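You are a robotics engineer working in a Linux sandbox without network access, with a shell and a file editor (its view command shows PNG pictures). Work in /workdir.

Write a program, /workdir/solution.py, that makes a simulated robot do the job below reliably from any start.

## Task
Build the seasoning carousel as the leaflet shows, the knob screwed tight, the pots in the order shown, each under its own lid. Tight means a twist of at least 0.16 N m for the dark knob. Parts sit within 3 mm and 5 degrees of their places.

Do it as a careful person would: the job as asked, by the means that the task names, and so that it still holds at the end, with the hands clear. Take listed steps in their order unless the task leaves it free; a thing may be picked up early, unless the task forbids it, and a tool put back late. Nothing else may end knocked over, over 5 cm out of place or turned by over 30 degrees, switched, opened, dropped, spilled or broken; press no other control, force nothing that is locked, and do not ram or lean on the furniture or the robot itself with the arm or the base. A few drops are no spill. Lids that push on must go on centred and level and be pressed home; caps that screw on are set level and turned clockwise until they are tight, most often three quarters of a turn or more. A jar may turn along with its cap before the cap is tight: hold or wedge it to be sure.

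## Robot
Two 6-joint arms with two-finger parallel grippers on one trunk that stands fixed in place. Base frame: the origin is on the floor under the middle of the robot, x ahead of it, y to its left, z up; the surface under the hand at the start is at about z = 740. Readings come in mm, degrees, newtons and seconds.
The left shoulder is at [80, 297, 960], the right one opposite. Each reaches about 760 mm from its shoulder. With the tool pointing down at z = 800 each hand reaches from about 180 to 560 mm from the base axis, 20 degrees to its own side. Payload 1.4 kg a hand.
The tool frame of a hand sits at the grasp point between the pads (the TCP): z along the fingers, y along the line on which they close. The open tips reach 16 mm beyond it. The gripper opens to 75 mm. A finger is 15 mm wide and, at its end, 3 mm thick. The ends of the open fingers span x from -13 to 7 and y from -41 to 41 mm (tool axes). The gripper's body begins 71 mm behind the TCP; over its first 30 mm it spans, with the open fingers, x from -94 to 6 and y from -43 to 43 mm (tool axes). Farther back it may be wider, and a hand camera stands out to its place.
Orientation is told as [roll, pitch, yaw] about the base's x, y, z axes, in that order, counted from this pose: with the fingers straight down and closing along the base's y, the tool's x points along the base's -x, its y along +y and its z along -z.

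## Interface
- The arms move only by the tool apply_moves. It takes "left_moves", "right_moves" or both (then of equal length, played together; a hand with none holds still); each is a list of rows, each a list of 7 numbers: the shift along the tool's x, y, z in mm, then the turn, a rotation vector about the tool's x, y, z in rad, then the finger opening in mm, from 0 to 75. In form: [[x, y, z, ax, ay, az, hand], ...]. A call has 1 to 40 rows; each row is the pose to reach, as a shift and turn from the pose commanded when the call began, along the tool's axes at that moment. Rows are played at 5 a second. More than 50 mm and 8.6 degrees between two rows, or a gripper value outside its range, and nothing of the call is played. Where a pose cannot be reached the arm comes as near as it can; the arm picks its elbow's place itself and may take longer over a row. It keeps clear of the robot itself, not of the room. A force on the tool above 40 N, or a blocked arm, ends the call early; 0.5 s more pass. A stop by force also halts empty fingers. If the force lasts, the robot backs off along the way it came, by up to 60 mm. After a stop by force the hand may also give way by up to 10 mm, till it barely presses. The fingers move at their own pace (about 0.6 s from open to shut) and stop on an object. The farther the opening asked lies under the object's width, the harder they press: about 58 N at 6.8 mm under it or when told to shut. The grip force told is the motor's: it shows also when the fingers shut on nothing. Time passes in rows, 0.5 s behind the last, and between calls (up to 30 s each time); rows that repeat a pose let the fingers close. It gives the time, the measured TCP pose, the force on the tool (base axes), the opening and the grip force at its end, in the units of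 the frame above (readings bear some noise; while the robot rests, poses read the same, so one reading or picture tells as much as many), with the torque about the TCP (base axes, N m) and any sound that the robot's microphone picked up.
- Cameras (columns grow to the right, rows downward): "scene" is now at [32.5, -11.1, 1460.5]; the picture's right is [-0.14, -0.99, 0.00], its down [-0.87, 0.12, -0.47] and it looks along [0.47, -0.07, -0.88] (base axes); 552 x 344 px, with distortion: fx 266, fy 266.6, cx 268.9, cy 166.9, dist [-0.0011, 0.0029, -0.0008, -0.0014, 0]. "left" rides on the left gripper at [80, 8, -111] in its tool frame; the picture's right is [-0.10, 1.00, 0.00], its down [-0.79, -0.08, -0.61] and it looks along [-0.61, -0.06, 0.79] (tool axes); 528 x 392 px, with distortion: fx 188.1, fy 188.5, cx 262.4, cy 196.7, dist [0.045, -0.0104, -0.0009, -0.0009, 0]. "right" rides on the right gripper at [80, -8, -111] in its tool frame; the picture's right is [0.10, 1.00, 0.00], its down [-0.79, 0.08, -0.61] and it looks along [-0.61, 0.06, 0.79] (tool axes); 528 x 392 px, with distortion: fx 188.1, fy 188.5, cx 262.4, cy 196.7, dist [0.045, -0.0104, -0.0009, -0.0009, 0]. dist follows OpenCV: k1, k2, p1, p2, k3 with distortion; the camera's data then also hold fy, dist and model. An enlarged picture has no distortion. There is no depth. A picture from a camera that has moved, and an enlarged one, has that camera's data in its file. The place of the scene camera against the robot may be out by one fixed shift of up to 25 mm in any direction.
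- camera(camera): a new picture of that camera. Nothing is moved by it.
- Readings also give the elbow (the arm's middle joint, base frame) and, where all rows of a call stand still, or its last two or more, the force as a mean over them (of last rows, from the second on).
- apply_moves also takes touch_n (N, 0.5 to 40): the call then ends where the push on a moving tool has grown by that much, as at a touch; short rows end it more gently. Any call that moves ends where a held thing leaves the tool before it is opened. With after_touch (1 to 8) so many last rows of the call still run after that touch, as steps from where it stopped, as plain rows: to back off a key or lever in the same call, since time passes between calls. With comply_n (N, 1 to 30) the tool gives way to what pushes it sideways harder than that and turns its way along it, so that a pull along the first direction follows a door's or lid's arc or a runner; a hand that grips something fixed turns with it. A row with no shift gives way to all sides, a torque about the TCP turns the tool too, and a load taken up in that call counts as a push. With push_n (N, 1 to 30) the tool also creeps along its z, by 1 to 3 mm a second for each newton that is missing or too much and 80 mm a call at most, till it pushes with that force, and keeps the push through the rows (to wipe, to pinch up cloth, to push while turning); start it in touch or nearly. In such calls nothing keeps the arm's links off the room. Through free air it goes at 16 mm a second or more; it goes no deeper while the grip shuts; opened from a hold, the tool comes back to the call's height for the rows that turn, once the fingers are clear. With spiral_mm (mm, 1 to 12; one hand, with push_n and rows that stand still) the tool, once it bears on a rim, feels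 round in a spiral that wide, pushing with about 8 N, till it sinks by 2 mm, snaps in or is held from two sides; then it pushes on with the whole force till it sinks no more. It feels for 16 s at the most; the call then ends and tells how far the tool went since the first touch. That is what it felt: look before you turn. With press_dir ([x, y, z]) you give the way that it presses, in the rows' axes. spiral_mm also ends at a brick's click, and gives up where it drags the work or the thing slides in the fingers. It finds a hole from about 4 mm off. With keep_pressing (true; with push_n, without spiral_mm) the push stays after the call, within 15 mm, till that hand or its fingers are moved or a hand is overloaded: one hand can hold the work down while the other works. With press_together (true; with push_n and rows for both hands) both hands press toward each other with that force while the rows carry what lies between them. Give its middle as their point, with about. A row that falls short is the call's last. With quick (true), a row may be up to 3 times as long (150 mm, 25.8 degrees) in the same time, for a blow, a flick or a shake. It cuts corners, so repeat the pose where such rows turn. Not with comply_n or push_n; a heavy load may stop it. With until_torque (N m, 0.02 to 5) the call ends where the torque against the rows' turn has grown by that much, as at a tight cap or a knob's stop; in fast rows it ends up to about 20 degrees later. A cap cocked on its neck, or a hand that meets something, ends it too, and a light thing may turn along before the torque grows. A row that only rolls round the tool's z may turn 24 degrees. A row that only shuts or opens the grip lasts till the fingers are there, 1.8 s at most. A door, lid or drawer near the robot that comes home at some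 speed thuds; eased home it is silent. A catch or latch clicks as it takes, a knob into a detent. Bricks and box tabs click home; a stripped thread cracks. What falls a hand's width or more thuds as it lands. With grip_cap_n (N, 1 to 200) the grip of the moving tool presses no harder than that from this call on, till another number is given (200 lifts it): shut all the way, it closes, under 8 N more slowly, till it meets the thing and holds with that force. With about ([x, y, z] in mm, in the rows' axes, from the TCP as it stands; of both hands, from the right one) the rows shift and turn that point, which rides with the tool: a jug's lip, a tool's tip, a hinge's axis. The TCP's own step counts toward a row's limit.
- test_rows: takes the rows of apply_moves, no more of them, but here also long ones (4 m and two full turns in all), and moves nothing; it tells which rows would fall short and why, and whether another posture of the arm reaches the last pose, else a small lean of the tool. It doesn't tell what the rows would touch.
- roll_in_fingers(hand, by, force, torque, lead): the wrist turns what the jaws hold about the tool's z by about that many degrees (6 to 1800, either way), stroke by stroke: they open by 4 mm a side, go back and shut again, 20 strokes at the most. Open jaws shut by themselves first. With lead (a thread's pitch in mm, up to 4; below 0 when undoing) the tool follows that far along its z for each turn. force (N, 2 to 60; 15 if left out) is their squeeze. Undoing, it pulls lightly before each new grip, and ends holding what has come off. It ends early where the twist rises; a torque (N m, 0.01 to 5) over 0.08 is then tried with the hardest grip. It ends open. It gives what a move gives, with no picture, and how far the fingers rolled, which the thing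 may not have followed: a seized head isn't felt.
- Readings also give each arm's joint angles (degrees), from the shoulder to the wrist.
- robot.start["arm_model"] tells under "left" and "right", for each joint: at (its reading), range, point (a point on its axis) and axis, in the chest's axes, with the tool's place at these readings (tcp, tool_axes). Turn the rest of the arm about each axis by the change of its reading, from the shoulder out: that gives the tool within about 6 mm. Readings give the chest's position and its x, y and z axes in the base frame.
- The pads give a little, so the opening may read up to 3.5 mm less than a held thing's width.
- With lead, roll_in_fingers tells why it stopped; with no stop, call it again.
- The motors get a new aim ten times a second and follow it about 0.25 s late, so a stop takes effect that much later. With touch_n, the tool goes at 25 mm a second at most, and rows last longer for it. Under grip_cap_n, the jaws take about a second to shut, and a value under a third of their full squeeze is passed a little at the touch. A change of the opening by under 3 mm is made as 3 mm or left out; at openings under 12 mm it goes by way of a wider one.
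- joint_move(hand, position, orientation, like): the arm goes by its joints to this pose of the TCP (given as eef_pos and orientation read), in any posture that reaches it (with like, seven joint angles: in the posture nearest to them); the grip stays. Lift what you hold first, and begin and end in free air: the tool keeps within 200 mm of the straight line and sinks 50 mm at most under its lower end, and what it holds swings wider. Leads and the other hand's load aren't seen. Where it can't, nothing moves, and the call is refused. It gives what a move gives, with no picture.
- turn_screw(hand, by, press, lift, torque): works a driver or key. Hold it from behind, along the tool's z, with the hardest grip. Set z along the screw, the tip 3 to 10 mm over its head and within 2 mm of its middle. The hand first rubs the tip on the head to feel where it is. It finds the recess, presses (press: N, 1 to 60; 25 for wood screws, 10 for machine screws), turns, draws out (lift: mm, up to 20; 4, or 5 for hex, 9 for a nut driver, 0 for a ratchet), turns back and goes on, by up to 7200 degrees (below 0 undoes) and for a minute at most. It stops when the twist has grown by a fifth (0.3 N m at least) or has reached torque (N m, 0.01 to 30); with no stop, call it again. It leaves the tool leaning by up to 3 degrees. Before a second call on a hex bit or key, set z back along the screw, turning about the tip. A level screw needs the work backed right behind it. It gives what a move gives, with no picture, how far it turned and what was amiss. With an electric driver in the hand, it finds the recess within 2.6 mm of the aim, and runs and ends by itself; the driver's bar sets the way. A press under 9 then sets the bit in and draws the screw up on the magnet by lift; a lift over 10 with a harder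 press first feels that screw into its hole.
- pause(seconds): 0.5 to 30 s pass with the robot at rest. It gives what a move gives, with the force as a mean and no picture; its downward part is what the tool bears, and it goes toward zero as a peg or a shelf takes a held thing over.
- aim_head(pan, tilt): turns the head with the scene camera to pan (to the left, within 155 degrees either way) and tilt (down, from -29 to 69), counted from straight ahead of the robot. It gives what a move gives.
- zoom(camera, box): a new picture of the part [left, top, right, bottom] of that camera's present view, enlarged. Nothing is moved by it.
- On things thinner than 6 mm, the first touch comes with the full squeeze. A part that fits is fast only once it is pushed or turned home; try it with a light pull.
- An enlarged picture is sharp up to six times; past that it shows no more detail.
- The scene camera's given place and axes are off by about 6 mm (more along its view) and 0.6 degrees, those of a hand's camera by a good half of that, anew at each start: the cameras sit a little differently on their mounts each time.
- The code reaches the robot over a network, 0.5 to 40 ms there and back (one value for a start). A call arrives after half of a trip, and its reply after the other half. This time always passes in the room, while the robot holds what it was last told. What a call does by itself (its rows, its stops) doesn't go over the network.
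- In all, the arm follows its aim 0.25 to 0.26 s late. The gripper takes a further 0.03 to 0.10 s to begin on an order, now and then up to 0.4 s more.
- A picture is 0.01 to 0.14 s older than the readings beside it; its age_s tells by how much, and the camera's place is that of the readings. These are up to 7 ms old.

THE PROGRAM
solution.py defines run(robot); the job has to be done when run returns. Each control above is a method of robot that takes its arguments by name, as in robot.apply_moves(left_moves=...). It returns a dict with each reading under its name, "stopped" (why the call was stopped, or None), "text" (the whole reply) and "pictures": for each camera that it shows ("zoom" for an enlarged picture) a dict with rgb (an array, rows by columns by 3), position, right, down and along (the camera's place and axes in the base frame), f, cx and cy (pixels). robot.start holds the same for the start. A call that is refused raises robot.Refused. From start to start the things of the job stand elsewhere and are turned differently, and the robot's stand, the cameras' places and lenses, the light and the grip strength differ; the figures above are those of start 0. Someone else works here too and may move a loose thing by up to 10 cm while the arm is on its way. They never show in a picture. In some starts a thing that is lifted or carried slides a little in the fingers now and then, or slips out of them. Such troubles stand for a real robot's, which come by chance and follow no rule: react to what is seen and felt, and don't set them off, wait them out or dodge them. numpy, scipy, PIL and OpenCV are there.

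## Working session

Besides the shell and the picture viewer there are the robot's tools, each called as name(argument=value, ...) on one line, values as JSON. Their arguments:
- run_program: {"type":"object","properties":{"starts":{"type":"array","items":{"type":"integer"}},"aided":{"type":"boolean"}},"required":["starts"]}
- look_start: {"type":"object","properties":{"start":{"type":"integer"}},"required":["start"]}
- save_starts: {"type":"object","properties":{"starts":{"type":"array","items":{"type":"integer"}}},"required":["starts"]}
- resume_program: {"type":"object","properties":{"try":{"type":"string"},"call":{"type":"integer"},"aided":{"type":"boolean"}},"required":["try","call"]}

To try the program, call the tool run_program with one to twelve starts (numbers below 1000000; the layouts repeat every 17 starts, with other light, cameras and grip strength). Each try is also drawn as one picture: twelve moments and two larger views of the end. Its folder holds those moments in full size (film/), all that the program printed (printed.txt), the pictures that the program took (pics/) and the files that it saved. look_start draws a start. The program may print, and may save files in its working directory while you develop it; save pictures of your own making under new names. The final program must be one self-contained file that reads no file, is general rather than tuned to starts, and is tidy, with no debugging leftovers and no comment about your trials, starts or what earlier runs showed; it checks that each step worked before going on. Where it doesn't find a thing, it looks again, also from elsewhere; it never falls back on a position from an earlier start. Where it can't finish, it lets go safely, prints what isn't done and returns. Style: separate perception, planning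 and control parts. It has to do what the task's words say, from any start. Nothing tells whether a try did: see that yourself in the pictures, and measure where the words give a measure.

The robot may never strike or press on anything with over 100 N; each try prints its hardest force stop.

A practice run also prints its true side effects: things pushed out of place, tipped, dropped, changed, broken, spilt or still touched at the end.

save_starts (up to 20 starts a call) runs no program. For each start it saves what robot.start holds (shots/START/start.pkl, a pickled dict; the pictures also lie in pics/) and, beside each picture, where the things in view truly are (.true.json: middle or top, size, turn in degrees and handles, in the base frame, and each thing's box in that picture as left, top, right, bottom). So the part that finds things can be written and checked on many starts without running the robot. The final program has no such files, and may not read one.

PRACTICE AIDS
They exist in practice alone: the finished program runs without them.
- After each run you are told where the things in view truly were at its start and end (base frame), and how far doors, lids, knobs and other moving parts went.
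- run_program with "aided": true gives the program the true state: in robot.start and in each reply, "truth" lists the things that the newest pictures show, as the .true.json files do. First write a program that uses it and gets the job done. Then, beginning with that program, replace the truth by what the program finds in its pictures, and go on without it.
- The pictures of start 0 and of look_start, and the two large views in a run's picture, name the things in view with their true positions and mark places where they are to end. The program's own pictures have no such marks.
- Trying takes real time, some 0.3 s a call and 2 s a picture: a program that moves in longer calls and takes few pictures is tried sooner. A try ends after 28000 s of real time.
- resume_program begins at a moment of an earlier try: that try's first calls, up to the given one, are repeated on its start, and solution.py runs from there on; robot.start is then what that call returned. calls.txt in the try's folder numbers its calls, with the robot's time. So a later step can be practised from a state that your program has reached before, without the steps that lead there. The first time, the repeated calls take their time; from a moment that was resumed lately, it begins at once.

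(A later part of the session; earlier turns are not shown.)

```bash
cd /workdir; ls; ls src dev; wc -l src/*.py; cat src/a_geometry.py
```

```text
dev
pics
plot.py
reach.py
runs
sheet.py
shots
solution.py
src
start0
dev:
base0.py
cam007.npy
dims007.pkl
e1.py
e2.py
e3.py
e4.py
e5.py
e6.py
loc_007_start2.pkl
loc_008_start19.pkl
loc_008_start2.pkl
loc_009_start2.pkl
m1.py
m2.py
m3.py
m4.py
m5.py
m6.py
m7.py
map_a.pkl
map_b.pkl
mounts.pkl
t1.py
t10.py
t11.py
t12.py
t13.py
t2.py
t3.py
t4.py
t5.py
t6.py
t7.py
t8.py
t9.py
tools.py
truemaps.pkl
vis0.py

src:
a_geometry.py
b_fit.py
c_find.py
d_model.py
  341 src/a_geometry.py
  227 src/b_fit.py
  247 src/c_find.py
  129 src/d_model.py
  944 total
"""Builds the seasoning carousel: bush, cage, balls, platter, knob, pots and lids.

The file has five parts: geometry, perception, planning, control and the job.
Lengths are in mm, angles in rad unless a name says otherwise; poses are 4x4 matrices.
"""
import itertools

import cv2
import numpy as np

# =====================================================================================
# Geometry: rigid motions and the shapes of the parts and of the hand
# =====================================================================================

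DEG = np.pi / 180
UP = np.array([0.0, 0.0, 1.0])
TOOL_DOWN = np.diag([-1.0, 1.0, -1.0])
HANDS = ("left", "right")
TABLE = 740.0


def rotation(vector):
    return cv2.Rodrigues(np.asarray(vector, float).reshape(3))[0]


def rotation_vector(matrix):
    skew = 0.5 * np.array([matrix[2, 1] - matrix[1, 2], matrix[0, 2] - matrix[2, 0],
                           matrix[1, 0] - matrix[0, 1]])
    sine, cosine = np.linalg.norm(skew), 0.5 * (np.trace(matrix) - 1)
    if cosine < -0.9:
        return cv2.Rodrigues(np.ascontiguousarray(matrix))[0].ravel()
    return skew * (np.arctan2(sine, cosine) / sine if sine > 1e-9 else 1.0)


def pose(position=(0, 0, 0), axes=None):
    result = np.eye(4)
    result[:3, 3] = position
    if axes is not None:
        u, _, vt = np.linalg.svd(axes)
        result[:3, :3] = u @ vt
    return result


def upright(position, yaw=0.0):
    return pose(position, rotation(UP * yaw))


def inverse(a):
    result = np.eye(4)
    result[:3, :3] = a[:3, :3].T
    result[:3, 3] = -a[:3, :3].T @ a[:3, 3]
    return result


def apply(a, points):
    return np.asarray(points, float) @ a[:3, :3].T + a[:3, 3]


def shifted(a, shift):
    """The pose moved by a shift along the room's axes."""
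    result = a.copy()
    result[:3, 3] += shift
    return result


def turned(a, vector, pivot):
    """The pose turned about a point by a rotation vector along the room's axes."""
    turn = rotation(vector)
    return pose(pivot + turn @ (a[:3, 3] - pivot), turn @ a[:3, :3])


def nudged(a, twist):
    """The pose changed by a small shift and turn along its own axes."""
    return a @ pose(twist[:3], rotation(twist[3:]))


def twist_between(a, b):
    step = inverse(a) @ b
    return np.r_[step[:3, 3], rotation_vector(step[:3, :3])]


def blend(a, b, share):
    return nudged(a, twist_between(a, b) * share)


def unit(vectors):
    return vectors / (np.linalg.norm(vectors, axis=-1, keepdims=True) + 1e-12)


def wrap(angle, period=2 * np.pi):
    return (angle + period / 2) % period - period / 2


def yaw_of(a):
    return np.arctan2(a[1, 0], a[0, 0])


def tilt_of(a):
    return np.arccos(np.clip(a[2, 2], -1, 1))


def ring(radius, count, first=0.0):
    angles = first + np.arange(count) * 2 * np.pi / count
    return radius * np.c_[np.cos(angles), np.sin(angles)]


def leaning(azimuth, lean):
    """Tool axes with level jaws and the fingers tipped from straight down toward an azimuth."""
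    return rotation(UP * azimuth) @ rotation([0, -lean, 0]) @ TOOL_DOWN


class Shape:
    """A part, with its origin in the middle of its foot.

    tubes (x, y, inner radius, outer radius, bottom, top), a sphere or a slab (half length,
    half width, height) make up its volume. circles (x, y, radius, z), walls (x, y, radius,
    bottom, top) and lines (two ends) are the edges that show. It looks the same again after
    a turn by its period.
    """

    def __init__(self, tubes=(), circles=(), walls=(), lines=(), sphere=0.0, slab=None, period=None):
        def centred(rows, width):
            return np.array([(0,) * (width - len(row)) + tuple(row) for row in rows],
                            float).reshape(-1, width)
        self.tubes, self.circles, self.walls = centred(tubes, 6), centred(circles, 4), centred(walls, 5)
        self.lines = np.array(lines, float).reshape(-1, 2, 3)
        self.sphere, self.slab, self.period = sphere, slab, period
        self.radius = max([sphere, *self.tubes[:, 3], *np.linalg.norm(self.lines[..., :2], axis=2).ravel()])
        self.height = max([2 * sphere, *self.tubes[:, 5], *self.lines[..., 2].ravel()])

    def hides(self, points, eye, slack=0.5):
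        """Which points (in the part's frame) the part hides from an eye."""
        x, y, inner, outer, bottom, top = self.tubes.T[:, :, None]
        ray = eye - points
        rise = np.where(np.abs(ray[:, 2]) < 1e-6, 1e-6, ray[:, 2])
        a, b = (bottom + slack - points[:, 2]) / rise, (top - slack - points[:, 2]) / rise
        enter, leave = np.clip(np.minimum(a, b), 0, 1), np.clip(np.maximum(a, b), 0, 1)
        px, py, dx, dy = points[:, 0] - x, points[:, 1] - y, ray[:, 0], ray[:, 1]
        nearest = np.clip(-(px * dx + py * dy) / (dx * dx + dy * dy + 1e-9), enter, leave)
        least, first, last = (np.hypot(px + dx * t, py + dy * t) for t in (nearest, enter, leave))
        hit = (leave > enter) & (least < outer - slack) & (np.maximum(first, last) > inner + slack * (inner > 0))
        return hit.any(axis=0)

    def outline(self, eye, step):
        """Points and directions of the edges that show from an eye, about a step apart."""
        points, directions = [], []
        if self.sphere:
            middle = UP * self.sphere
            distance = max(np.linalg.norm(eye - middle), 1.5 * self.sphere)
            toward = unit(eye - middle)
            side = unit(np.cross(toward, [0.3, 1.0, 0.1]))
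            plane = np.array([side, np.cross(toward, side)])
            around = ring(1, int(np.clip(2 * np.pi * self.sphere / step, 14, 48)))
            sine = self.sphere / distance
            return (middle + self.sphere * (toward * sine + np.sqrt(1 - sine ** 2) * around @ plane),
                    around[:, ::-1] * [-1, 1] @ plane)
        for x, y, radius, z in self.circles:
            around = ring(1, int(np.clip(2 * np.pi * radius / step, 8, 72)))
            points.append(np.c_[around * radius + (x, y), np.full(len(around), z)])
            directions.append(np.c_[-around[:, 1], around[:, 0], np.zeros(len(around))])
        for x, y, radius, bottom, top in self.walls:
            distance = np.hypot(eye[0] - x, eye[1] - y)
            if distance < 1.1 * radius:
                continue
            heights = np.linspace(bottom, top, int(np.clip((top - bottom) / step, 2, 20)) + 2)[1:-1]
            for side in (-1, 1):
                angle = np.arctan2(eye[1] - y, eye[0] - x) + side * np.arccos(radius / distance)
                foot = (x + radius * np.cos(angle), y + radius * np.sin(angle), 0)
                points.append(foot + heights[:, None] * UP)
                directions.append(np.tile(UP * side, (len(heights), 1)))
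        for start, end in self.lines:
            count = int(np.clip(np.linalg.norm(end - start) / step, 1, 30))
            points.append(start + (np.arange(count)[:, None] + 0.5) / count * (end - start))
            directions.append(np.tile(unit(end - start), (count, 1)))
        points, directions = np.vstack(points), np.vstack(directions)
        shows = ~self.hides(points, eye)
        return points[shows], directions[shows]

    def distance(self, points):
        """How far points (in the part's frame) are outside the part; below zero inside it."""
        if self.sphere:
            return np.linalg.norm(points - UP * self.sphere, axis=-1) - self.sphere
        if self.slab:
            beyond = np.abs(points) - self.slab
            return np.linalg.norm(np.maximum(beyond, 0), axis=-1) + np.minimum(beyond.max(axis=-1), 0)
        result = np.inf
        for x, y, inner, outer, bottom, top in self.tubes:
            radius = np.hypot(points[..., 0] - x, points[..., 1] - y)
            across = np.maximum(radius - outer, inner - radius) if inner > 15 else radius - outer
            along = np.maximum(points[..., 2] - top, bottom - points[..., 2])
            outside = np.hypot(np.maximum(across, 0), np.maximum(along, 0))
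            result = np.minimum(result, outside + np.minimum(np.maximum(across, along), 0))
        return result

    def top(self, points, reach):
        """The part's greatest height within reach of each of some points on its foot plane."""
        result = np.full(len(points), -np.inf)
        if self.sphere:
            result[np.hypot(points[:, 0], points[:, 1]) < self.sphere + reach] = self.height
        if self.slab:
            result[(np.abs(points[:, :2]) < np.add(self.slab[:2], reach)).all(axis=1)] = self.slab[2]
        for x, y, inner, outer, _, top in self.tubes:
            radius = np.hypot(points[:, 0] - x, points[:, 1] - y)
            result = np.where((radius < outer + reach) & (radius >= inner - reach), np.maximum(result, top), result)
        return result


HOLES = ring(58.0, 8)
POCKETS = ring(66.0, 4, np.pi / 4)
DIMPLES = np.array([(x, y) for x in (-23, 23) for y in (-63, -21, 21, 63)], float)
TRAY_CORNERS = np.array([(45, 85, 8), (-45, 85, 8), (-45, -85, 8), (45, -85, 8)], float)
SHAPES = {
    "tray": Shape(slab=tuple(TRAY_CORNERS[0]), lines=list(zip(TRAY_CORNERS, np.roll(TRAY_CORNERS, 1, axis=0))),
                  circles=[(x, y, 8.3, 8) for x, y in DIMPLES], period=np.pi),
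    "base": Shape(tubes=[(0, 85, 0, 12), (79, 85, 0, 17), (0, 6, 0, 69), (0, 4, 0, 85)],
                  circles=[(85, 0), (84.3, 17), (79, 16.7), (50, 12), (66, 12)],
                  walls=[(85, 0, 16), (6, 14, 68)]),
    "bush": Shape(tubes=[(0, 16, 0, 5), (6.3, 10, 0, 52)],
                  circles=[(16, 0), (16, 5), (8.8, 53), (6.1, 53)], walls=[(10, 5, 51)]),
    "cage": Shape(tubes=[(0, 46, 0, 7), (0, 75, 0, 6), (70, 75, 0, 7), (10.35, 16, 0, 23)],
                  circles=[(75, 0), (75, 7), (16, 23), (10.2, 23)] + [(x, y, 10.4, 5.6) for x, y in HOLES],
                  walls=[(16, 7, 23)], period=np.pi / 4),
    "ball": Shape(tubes=[(0, 8.5, 3, 17)], sphere=10.0),
    "platter": Shape(tubes=[(0, 105, 0, 6), (102, 105, 0, 9), (10.4, 21, 0, 32)]
                     + [(x, y, 24.4, 27, 0, 12.3) for x, y in POCKETS],
                     circles=[(104.3, 0.3), (105, 9), (102, 9), (21, 32), (10.2, 32), (20.8, 6)]
                     + [(x, y, r, z) for x, y in POCKETS for r, z in ((24.65, 10.8), (26.35, 12.4), (27.1, 6))],
                     walls=[(21, 6, 32)], period=np.pi / 2),
    "knob": Shape(tubes=[(0, 14.5, 0, 30), (0, 10, 0, 34)],
                  circles=[(14.5, 0), (14.5, 30), (9, 34)], walls=[(14.5, 0, 30)]),
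    "pot": Shape(tubes=[(0, 22.4, 0, 4), (20.1, 22.4, 0, 42)],
                 circles=[(22.4, 0), (22.4, 42), (20.1, 42)], walls=[(22.4, 0, 42)]),
    "lid": Shape(tubes=[(0, 19.5, 0, 8), (0, 24, 7, 9), (0, 15, 7, 12), (0, 7.4, 0, 27.5)],
                 circles=[(24, 8.3), (6.3, 27.7)], walls=[(7.4, 14, 26)]),
}

CAMERA_SIDE = {"left": 8.0, "right": -8.0}
# One finger, as (x, distance from its pad, z) along the tool's axes: its corners, and the edges that its camera sees.
FINGER = np.array([(7, 0, 16), (7, 3, 16), (-7, 0, 16), (-7, 3, 16), (7, 8, -11), (-29, 0, -11), (-29, 7, -11),
                   (-50, 0, -32), (-50, 15, -32), (7, 25, -50), (7, 0, -62), (7, 27, -62), (-50, 0, -62),
                   (-50, 27, -62)], float)
FINGER_EDGES = np.array([[(6.8, 2.8, 15.7), (6.8, 7.6, -11.4)], [(6.8, 7.6, -11.4), (6.8, 17.4, -35)],
                         [(6.8, 0.9, 15.7), (6.8, 1.6, 15.7)], [(6.8, 1.6, 15.7), (6.8, 2.4, 15.7)],
                         [(6.8, 0, 15.7), (-5.5, -0.1, 14.8)], [(-12, 0.1, 8.8), (-38, 1.3, -22.3)]])
FINGER_HEEL = np.array([(x, y, z) for x, z in ((-50, -32), (-94, -53), (-94, -62), (-50, -62))
                        for y in (0, 27)], float)


def box_corners(xs, ys, zs):
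    return np.array(list(itertools.product(xs, ys, zs)), float)


def hand_pieces(hand, opening):
    """Convex pieces of the hand, each as its corners along the tool's axes; the camera comes last."""
    pieces = [piece * [1, side, 1] + [0, side * opening / 2, 0]
              for side in (-1, 1) for piece in (FINGER, FINGER_HEEL)]
    pieces.append(box_corners((-94, 6), (-46, 46), (-60, -85)))
    pieces.append(np.array([(x - 44, y, z) for x, y in ring(33, 8) for z in (-85, -170)]))
    side = CAMERA_SIDE[hand]
    pieces.append(box_corners((-15, 78), (side - 8, side + 8), (-114, -124)))
    pieces.append(np.array([(x, side + y, z) for x, z in ((87, -102), (103, -119), (89, -133), (73, -117))
                            for y in (-17, 17)], float))
    return pieces


def spins(axis, angles):
    """Rotation matrices about one axis, for an array of angles."""
    cross = np.cross(np.eye(3), axis)
    angles = np.asarray(angles)[..., None, None]
    return np.eye(3) + np.sin(angles) * cross + (1 - np.cos(angles)) * (cross @ cross)


def angle_about(axis, start, end):
    """The angle about an axis that takes one direction to another."""
    return np.arctan2(np.cross(start, end) @ axis, (start * end).sum(axis=-1) - (start @ axis) * (end @ axis))


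class Kinematics:
    """An arm with a yaw joint, three parallel pitch joints, a wrist yaw and a roll.

    Joint angles and poses may come in arrays of any shape.
    """

    def __init__(self, model, chest):
        self.used = [k for k, axis in enumerate(model["axis"]) if np.any(axis)]
        self.rest = np.radians(model["at"])[self.used]
        self.limits = np.radians(model["range"])[self.used]
        self.points = apply(chest, np.array(model["point"])[self.used])
        self.axes = unit(np.array(model["axis"])[self.used]) @ chest[:3, :3].T
        self.tool = chest @ pose(model["tcp"], np.transpose(model["tool_axes"]))
        self.wrist = self.points[5] + self.axes[5] * ((self.points[4] - self.points[5]) @ self.axes[5])
        self.upper_arm, self.forearm = np.diff(self.points[1:4], axis=0)
        self.straight = self.rest[2] - angle_about(self.axes[1], self.upper_arm, self.forearm)

    def links(self, joints):
        """How each link has moved from its place at rest."""
        result, motion = [], np.eye(4)
        for k, (point, axis) in enumerate(zip(self.points, self.axes)):
            step = np.zeros(joints.shape[:-1] + (4, 4))
            step[..., :3, :3] = spins(axis, joints[..., k] - self.rest[k])
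            step[..., :3, 3] = point - step[..., :3, :3] @ point
            step[..., 3, 3] = 1
            motion = motion @ step
            result.append(motion)
        return np.stack(result, axis=-3)

    def forward(self, joints):
        return self.links(joints)[..., 5, :, :] @ self.tool

    def skeleton(self, joints):
        """A point on each joint's axis, and these axes."""
        links = self.links(joints)
        turns = links[..., :3, :3]
        return (turns @ self.points[..., None])[..., 0] + links[..., :3, 3], (turns @ self.axes[..., None])[..., 0]

    def solve(self, tool):
        """Joint angles with the elbow up; for a pose out of reach the elbow comes out straight."""
        def moved(turn, vectors):
            return (turn @ vectors[..., None])[..., 0]
        axes, hub = self.axes, self.points[0]
        motion = tool @ inverse(self.tool)
        wrist = motion[..., :3, :3] @ self.wrist + motion[..., :3, 3] - hub
        yaw = angle_about(axes[0], np.cross(axes[1], UP), wrist)
        back = spins(axes[0], -yaw)
        turn, wrist = back @ motion[..., :3, :3], moved(back, wrist) + hub
        side = np.sign(np.cross(axes[1], axes[5]) @ axes[4])
        pitch = angle_about(axes[1], axes[4], side * np.cross(axes[1], turn @ axes[5]))
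        turn = spins(axes[1], -pitch) @ turn
        swing = angle_about(axes[4], axes[5], turn @ axes[5])
        roll = angle_about(axes[5], axes[4], spins(axes[4], -swing) @ turn @ axes[4])
        span = wrist - spins(axes[1], pitch) @ (self.wrist - self.points[3]) - self.points[1]
        a, b = np.linalg.norm(self.upper_arm), np.linalg.norm(self.forearm)
        bend = np.arccos(np.clip(((span * span).sum(axis=-1) - a * a - b * b) / (2 * a * b), -1, 1))
        elbow = self.straight + bend - self.rest[2]
        shoulder = angle_about(axes[1], self.upper_arm + spins(axes[1], elbow) @ self.forearm, span)
        return self.rest + np.stack([yaw, shoulder, elbow, wrap(pitch - shoulder - elbow), swing, roll], axis=-1)

    def slack(self, joints):
        """How far the nearest joint is from its end, or the elbow from straight."""
        room = np.minimum(joints - self.limits[:, 0], self.limits[:, 1] - joints).min(axis=-1)
        return np.minimum(room, joints[..., 2] - self.straight)
```

```bash
cd /workdir; cat src/b_fit.py src/d_model.py
```

```text
# =====================================================================================
# Perception: pictures, edge fitting, finding the parts and reading the leaflet
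# =====================================================================================

class Body:
    """Something with a pose, given against a parent or the room, and how loosely that is known."""

    def __init__(self, local, parent=None, name="", kind=None, colour=None):
        self.local, self.parent, self.name, self.kind, self.colour = local, parent, name, kind, colour
        self.shape = SHAPES.get(kind)

    @property
    def pose(self):
        return self.local if self.parent is None else self.parent.pose @ self.local

    @property
    def position(self):
        return self.pose[:3, 3]

    def lineage(self):
        return [self] + (self.parent.lineage() if self.parent else [])

    def attach(self, parent):
        self.local = self.pose if parent is None else inverse(parent.pose) @ self.pose
        self.parent = parent


class View:
    """A picture, the body of the camera that took it, and the pixels that the robot covers."""

    def __init__(self, picture, camera):
        self.camera = camera
        self.image = picture["rgb"].astype(np.float32)
        self.height, self.width = self.image.shape[:2]
        self.focal = np.array([picture["f"], picture.get("fy", picture["f"])], float)
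        self.centre = np.array([picture["cx"], picture["cy"]], float)
        self.distortion = picture.get("dist")
        self.covered = np.zeros((self.height, self.width), np.uint8)
        if "blank" in picture:
            self.covered = cv2.dilate(picture["blank"].astype(np.uint8), np.ones((9, 9), np.uint8))
        self._edges = None

    def project(self, points):
        """Pixels of points given along the camera's axes."""
        xy = points[..., :2] / np.maximum(points[..., 2:], 5.0)
        if self.distortion is not None:
            k1, k2, p1, p2 = self.distortion[:4]
            x, y = np.clip(xy[..., 0], -4, 4), np.clip(xy[..., 1], -4, 4)
            r2 = np.minimum(x * x + y * y, 4.0)
            gain = 1 + k1 * r2 + k2 * r2 * r2
            xy = np.stack([x * gain + 2 * p1 * x * y + p2 * (r2 + 2 * x * x),
                           y * gain + p1 * (r2 + 2 * y * y) + 2 * p2 * x * y], axis=-1)
        return xy * self.focal + self.centre

    def pixels(self, points):
        """Pixels of points given in the room."""
        return self.project(apply(inverse(self.camera.pose), points))

    def mm_per_pixel(self, point):
        return max(apply(inverse(self.camera.pose), point)[2], 20.0) / self.focal[0]

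    def shows(self, pixels, margin=4):
        inside = ((pixels >= margin) & (pixels < (self.width - 1 - margin, self.height - 1 - margin))).all(axis=-1)
        column, row = np.moveaxis(np.where(inside[..., None], pixels + 0.5, 0).astype(int), -1, 0)
        return inside & (self.covered[row, column] == 0)

    def cover(self, corners, margin):
        """Marks the pixels of a convex piece of the robot, grown by a margin in mm."""
        local = apply(inverse(self.camera.pose), corners)
        if local[:, 2].max() < 10:
            return
        hull = cv2.convexHull(np.clip(self.project(local), -4000, 4000).astype(np.int32))
        grow = margin * self.focal[0] / max(np.median(local[:, 2]), 60.0)
        cv2.fillConvexPoly(self.covered, hull, 1)
        cv2.polylines(self.covered, [hull], True, 1, int(2 * grow) + 3)

    def sample(self, image, pixels):
        flat = pixels.reshape(-1, pixels.shape[-2], 2).astype(np.float32)
        values = [cv2.remap(image, flat[k:k + 30000], None, cv2.INTER_LINEAR, borderMode=cv2.BORDER_REPLICATE)
                  for k in range(0, len(flat), 30000)]
        return np.concatenate(values).reshape(pixels.shape[:-1] + image.shape[2:])

    def match_edges(self, pixels, normals, reach):
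        """Offset along each normal to the likeliest edge within reach, and that edge's contrast."""
        across = np.arange(-reach - 2, reach + 3)[None, :, None] * normals[:, None, :]
        tangents = normals[:, ::-1] * [-1, 1]
        profile = np.mean([self.sample(self.image, (pixels + k * tangents)[:, None, :] + across)
                           for k in (-2, -1, 0, 1, 2)], axis=0)
        slope = np.linalg.norm(profile[:, 2:] - profile[:, :-2], axis=2)
        contrast = slope[:, 1:-1] / (profile[:, 2:-2].mean(axis=2) + 15)
        peak = (slope[:, 1:-1] >= slope[:, :-2]) & (slope[:, 1:-1] > slope[:, 2:])
        offsets = np.arange(-reach, reach + 1)
        best = (np.minimum(contrast, 0.5) * peak * np.exp(-(offsets / reach) ** 2)).argmax(axis=1)
        index = np.arange(len(pixels))
        before, at, after = (slope[index, best + k] for k in range(3))
        fine = np.clip(0.5 * (before - after) / (before - 2 * at + after - 1e-6), -0.5, 0.5)
        return offsets[best] + fine, contrast[index, best] * peak[index, best]

    def edge_field(self):
        """Per pixel: how edge-like it is, and its edge's normal as a doubled angle."""
        if self._edges is None:
            smooth = np.log(cv2.GaussianBlur(self.image, (0, 0), 1.1) + 12)
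            gx, gy = cv2.Sobel(smooth, -1, 1, 0) / 8, cv2.Sobel(smooth, -1, 0, 1) / 8
            xx, yy, xy = (gx * gx).sum(axis=2), (gy * gy).sum(axis=2), (gx * gy).sum(axis=2)
            power = xx + yy
            gain = 1 / (power + 0.035 ** 2)
            field = np.dstack([(xx - yy) * gain, 2 * xy * gain]) * (self.covered == 0)[..., None]
            self._edges = cv2.GaussianBlur(field.astype(np.float32), (0, 0), 0.8)
        return self._edges


def visible_outline(view, body, others, spacing=5.0):
    """Points and directions (in the room) of a body's edges that the view should show."""
    place, eye = body.pose, view.camera.position
    middle = apply(place, UP * body.shape.height / 2)
    scale = view.mm_per_pixel(middle)
    reach = 1.6 * max(body.shape.radius, body.shape.height) / scale
    pixel = view.pixels(middle)
    if (pixel < -reach).any() or (pixel > np.array([view.width, view.height]) + reach).any():
        return np.zeros((0, 3)), np.zeros((0, 3))
    points, directions = body.shape.outline(apply(inverse(place), eye), spacing * scale)
    points, directions = apply(place, points), directions @ place[:3, :3].T
    keep = view.shows(view.pixels(points)) & ((points - eye) @ view.camera.pose[:3, 2] > 20)
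    sight = unit(middle - eye)
    for other in others:
        if other is body or not keep.any():
            continue
        offset = other.position - eye
        along = offset @ sight
        room = body.shape.radius + other.shape.radius + body.shape.height / 2 + other.shape.height
        if along < np.linalg.norm(middle - eye) + room and np.linalg.norm(offset - along * sight) < room:
            back = inverse(other.pose)
            keep &= ~other.shape.hides(apply(back, points), apply(back, eye))
    return points[keep], directions[keep]


class Fit:
    """Adjusts the poses of loose bodies till the edges of shapes lie on those in the pictures.

    loose maps each adjustable body to the spread of its pose: six standard deviations
    along its own axes, or a covariance. A body carries its children along.
    """

    def __init__(self, views, bodies, loose, occluders=None, reaches=(6, 4, 3, 2, 2)):
        self.loose = list(loose)
        self.roots = [np.diag(s) if np.ndim(s) == 1 else np.linalg.cholesky(s + 1e-12 * np.eye(6))
                      for s in (np.asarray(loose[body], float) for body in self.loose)]
        self.start = [body.local.copy() for body in self.loose]
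        self.state = np.zeros(6 * len(self.loose))
        self.covariance = np.eye(len(self.state))
        self.support, self.samples = {}, {}
        for reach in reaches:
            self._step(views, bodies, bodies if occluders is None else occluders, reach)

    def _rows(self, view, body, occluders, reach):
        points, directions = visible_outline(view, body, occluders)
        if len(points) < 4:
            return None
        pixels = view.pixels(points)
        normals = unit(view.pixels(points + 0.1 * directions) - pixels)[:, ::-1] * [1, -1]
        offsets, contrast = view.match_edges(pixels, normals, reach)
        pull = np.stack([((view.pixels(points + 0.1 * axis) - pixels) * normals).sum(axis=1) / 0.1
                         for axis in np.eye(3)], axis=1)
        jacobian = np.zeros((len(points), len(self.state)))
        for k, mover in enumerate(self.loose):
            sign = (mover in body.lineage()) - (mover in view.camera.lineage())
            if sign:
                place = mover.pose
                twist = np.c_[pull @ place[:3, :3], np.cross(points - place[:3, 3], pull) @ place[:3, :3]]
                jacobian[:, 6 * k:6 * k + 6] = sign * twist @ self.roots[k]
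        noise = np.hypot(0.9, 0.4 * np.linalg.norm(pull, axis=1))
        return jacobian, offsets, np.clip((contrast - 0.05) / 0.12, 0, 1), noise

    def _step(self, views, bodies, occluders, reach):
        found = [(body, rows) for view in views for body in bodies
                 for rows in [self._rows(view, body, occluders, reach)] if rows]
        self.support, self.samples = {}, {}
        if not found:
            return
        jacobian, offsets, trust, noise = (np.concatenate(column) for column in zip(*(rows for _, rows in found)))
        change, weights = np.zeros(len(self.state)), trust / noise ** 2
        for _ in range(4):
            information = jacobian.T @ (jacobian * weights[:, None]) + np.eye(len(self.state))
            change = np.linalg.solve(information, jacobian.T @ (weights * offsets) - self.state)
            misfit = offsets - jacobian @ change
            weights = trust / noise ** 2 / (1 + (misfit / (0.25 * reach + 0.3 * noise)) ** 2) ** 2
        self.state += change
        self.covariance = np.linalg.inv(information)
        for k, body in enumerate(self.loose):
            body.local = nudged(self.start[k], self.roots[k] @ self.state[6 * k:6 * k + 6])
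        agrees = (np.abs(misfit) < noise) * trust
        at = 0
        for body, rows in found:
            count = len(rows[1])
            self.samples[body] = self.samples.get(body, 0) + count
            self.support[body] = self.support.get(body, 0) + agrees[at:at + count].sum()
            at += count

    def agreement(self, *bodies):
        """The share of the bodies' edge points (all, if none is named) that lie on edges."""
        bodies = bodies or list(self.samples)
        total = sum(self.samples.get(body, 0) for body in bodies)
        return sum(self.support.get(body, 0) for body in bodies) / max(total, 12)

    def spread(self, body):
        """The covariance of a loose body's pose along its own axes."""
        k = self.loose.index(body)
        return self.roots[k] @ self.covariance[6 * k:6 * k + 6, 6 * k:6 * k + 6] @ self.roots[k].T

    def undo(self):
        for body, start in zip(self.loose, self.start):
            body.local = start


def edge_scores(view, points, directions, motions):
    """How well edge points fit the picture after each of some rigid motions (n x 4 x 4, in the room)."""
    seen = inverse(view.camera.pose) @ motions
    moved = np.einsum("nij,kj->nki", seen[:, :3, :3], points) + seen[:, None, :3, 3]
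    pixels = view.project(moved)
    tangents = unit(view.project(moved + 0.1 * np.einsum("nij,kj->nki", seen[:, :3, :3], directions)) - pixels)
    field = view.sample(view.edge_field(), pixels)
    tx, ty = tangents[..., 0], tangents[..., 1]
    along = field[..., 0] * (ty * ty - tx * tx) - field[..., 1] * 2 * tx * ty
    shows = view.shows(pixels, 1)
    return (np.maximum(along, -0.1) * shows).sum(axis=1) / np.maximum(shows.sum(axis=1), 0.6 * len(points))


class ArmModel:
    """Where a hand truly is for given joint readings, learnt from what its camera sees.

    A Kalman filter over the joints' offsets, gains and sag under weight, the place of the
    arm's foot, a fixed error of the tool, and a last bit that holds near one posture only.
    """

    OFFSET, GAIN, SAG, FOOT, TOOL, NEAR = (slice(k, k + 6) for k in range(0, 36, 6))
    SPREAD = np.r_[[3 * DEG] * 6, [0.01] * 6, np.array([0, 0.2, 0.2, 0.5, 0.5, 0.5]) * DEG,
                   [12.0] * 3, [1 * DEG] * 3, [1.0] * 3, [0.4 * DEG] * 3, [0.8] * 3, [0.12 * DEG] * 3]
    MIDDLE = np.radians([15, 30, 85, 45, 90, 0])
    YAW_PLAY = 0.15 * DEG

    def __init__(self, kinematics):
        self.kinematics = kinematics
        self.state, self.covariance = np.zeros(36), np.diag(self.SPREAD ** 2)
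        self.last, self.load, self.looks = self.MIDDLE, 0.0, 0

    def _torques(self, joints):
        """The weight's torque about each joint in N m, from rough masses of the links and the load."""
        points, axes = self.kinematics.skeleton(joints)
        tool = self.kinematics.forward(joints)
        shoulder, elbow, pitch, swing = (points[..., k, :] for k in (1, 2, 3, 4))
        torques = np.zeros(joints.shape)
        for centre, mass, joint in (((shoulder + elbow) / 2, 1.4, 1), ((elbow + pitch) / 2, 1.0, 2), (pitch, 0.45, 2),
                                    (swing, 0.4, 3), (tool[..., :3, :] @ (-44, 0, -90, 1), 0.7, 5),
                                    (tool[..., :3, 3], self.load, 5)):
            about = (axes * np.cross(centre[..., None, :] - points, -UP)).sum(axis=-1)
            torques[..., :joint + 1] += mass * 9.81e-3 * about[..., :joint + 1]
        return torques

    def _bend(self, joints):
        state = self.state
        return state[self.OFFSET] + state[self.GAIN] * (joints - self.MIDDLE) + state[self.SAG] * self._torques(joints)

    def _ends(self):
        hub = pose(self.kinematics.points[0])
        return (nudged(hub, self.state[self.FOOT]) @ inverse(hub),
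                nudged(np.eye(4), self.state[self.TOOL] + self.state[self.NEAR]))

    def tool(self, joints):
        foot, tip = self._ends()
        return foot @ self.kinematics.forward(joints + self._bend(joints)) @ tip

    def skeleton(self, joints):
        return apply(self._ends()[0], self.kinematics.skeleton(joints + self._bend(joints))[0])

    def joints(self, tool):
        """The readings at which the hand truly has a pose, and how far they are from any end of travel."""
        foot, tip = self._ends()
        true = self.kinematics.solve(inverse(foot) @ tool @ inverse(tip))
        joints = true - self._bend(true - self._bend(true - self.state[self.OFFSET]))
        return joints, np.minimum(self.kinematics.slack(joints), true[..., 2] - self.kinematics.straight)

    def _sensitivity(self, joints):
        """How the tool moves, along its own axes, with each of the filter's values."""
        true = joints + self._bend(joints)
        points, axes = self.kinematics.skeleton(true)
        tool = self.kinematics.forward(true)
        own = np.kron(np.eye(2), tool[:3, :3].T)
        by_joint = own @ np.vstack([np.cross(axes, tool[:3, 3] - points).T, axes.T])
        by_foot = own @ np.block([[np.eye(3), np.cross(np.eye(3), tool[:3, 3] - points[0]).T],
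                                  [np.zeros((3, 3)), np.eye(3)]])
        return np.hstack([by_joint, by_joint * (joints - self.MIDDLE), by_joint * self._torques(joints), by_foot,
                          np.eye(6), np.eye(6)])

    def _fade(self, joints):
        """The filter after a move from the last look's posture, which leaves less of what held there."""
        keep = np.ones(36)
        keep[self.NEAR] = 0.9 * np.exp(-np.linalg.norm(joints - self.last) / 0.4)
        covariance = self.covariance * np.outer(keep, keep) + np.diag((1 - keep ** 2) * self.SPREAD ** 2)
        if abs(joints[0] - self.last[0]) > 0.05 * DEG:
            play = self._sensitivity(joints)[:, 0] * self.YAW_PLAY
            covariance[self.NEAR, self.NEAR] += np.outer(play, play)
        return self.state * keep, covariance

    def spread(self, joints):
        """The covariance of the tool's pose at a posture."""
        sensitivity = self._sensitivity(joints)
        return sensitivity @ self._fade(joints)[1] @ sensitivity.T

    def arrive(self, joints):
        self.state, self.covariance = self._fade(joints)
        self.last = joints

    def learn(self, joints, tool, spread):
        """Takes over the tool's pose and its covariance, as fitted with this model's own as the prior."""
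        sensitivity = self._sensitivity(joints)
        before = sensitivity @ self.covariance @ sensitivity.T
        gain = self.covariance @ sensitivity.T @ np.linalg.inv(before)
        for _ in range(3):
            self.state = self.state + gain @ twist_between(self.tool(joints), tool)
        self.covariance = self.covariance - gain @ (before - spread) @ gain.T
        self.looks += 1


def calibrate_mount(view, tool, opening):
    """Sets a hand camera's place against its own fingers; tells whether their edges were found."""
    fingers = [Body(pose((0, side * opening / 2, 0)), tool) for side in (-1, 1)]
    for side, finger in zip((-1, 1), fingers):
        finger.shape = Shape(lines=FINGER_EDGES * [1, side, 1])
    points, directions = (np.vstack(part) for part in zip(*(visible_outline(view, f, []) for f in fingers)))
    eye, across = view.camera.pose, np.arange(-9, 9.1, 0.75)
    shifts = np.array(list(itertools.product(across, across, np.arange(-15, 15.1, 3))))
    motions = np.tile(np.eye(4), (len(shifts), 1, 1))
    motions[:, :3, 3] = -shifts @ eye[:3, :3].T
    before = view.camera.local
    view.camera.local = before @ pose(shifts[edge_scores(view, points, directions, motions).argmax()])
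    found = Fit([view], fingers, {view.camera: [4, 4, 6] + [0.2 * DEG] * 3}, []).agreement() > 0.65
    if not found:
        view.camera.local = before
    return found


def search_turn(view, bodies, span):
    """The turn about the camera, by up to a span, that best lays the bodies' edges on the picture's."""
    points, directions = (np.vstack(part) for part in zip(*(visible_outline(view, body, [], 8.0) for body in bodies)))
    if len(points) < 30:
        return np.eye(4)
    some = np.linspace(0, len(points) - 1, 200).astype(int)
    eye, best = view.camera.pose, np.zeros(3)
    for reach, steps in ((span, np.array([0.8, 0.8, 2.0]) * DEG), (1.2 * DEG, np.array([0.3, 0.3, 0.6]) * DEG)):
        turns = best + np.array(list(itertools.product(*(np.arange(-reach, reach + 1e-6, step) for step in steps))))
        motions = np.array([eye @ pose(axes=rotation(turn)) @ inverse(eye) for turn in turns])
        k = edge_scores(view, points[some], directions[some], motions).argmax()
        best = turns[k]
    return inverse(motions[k])
```

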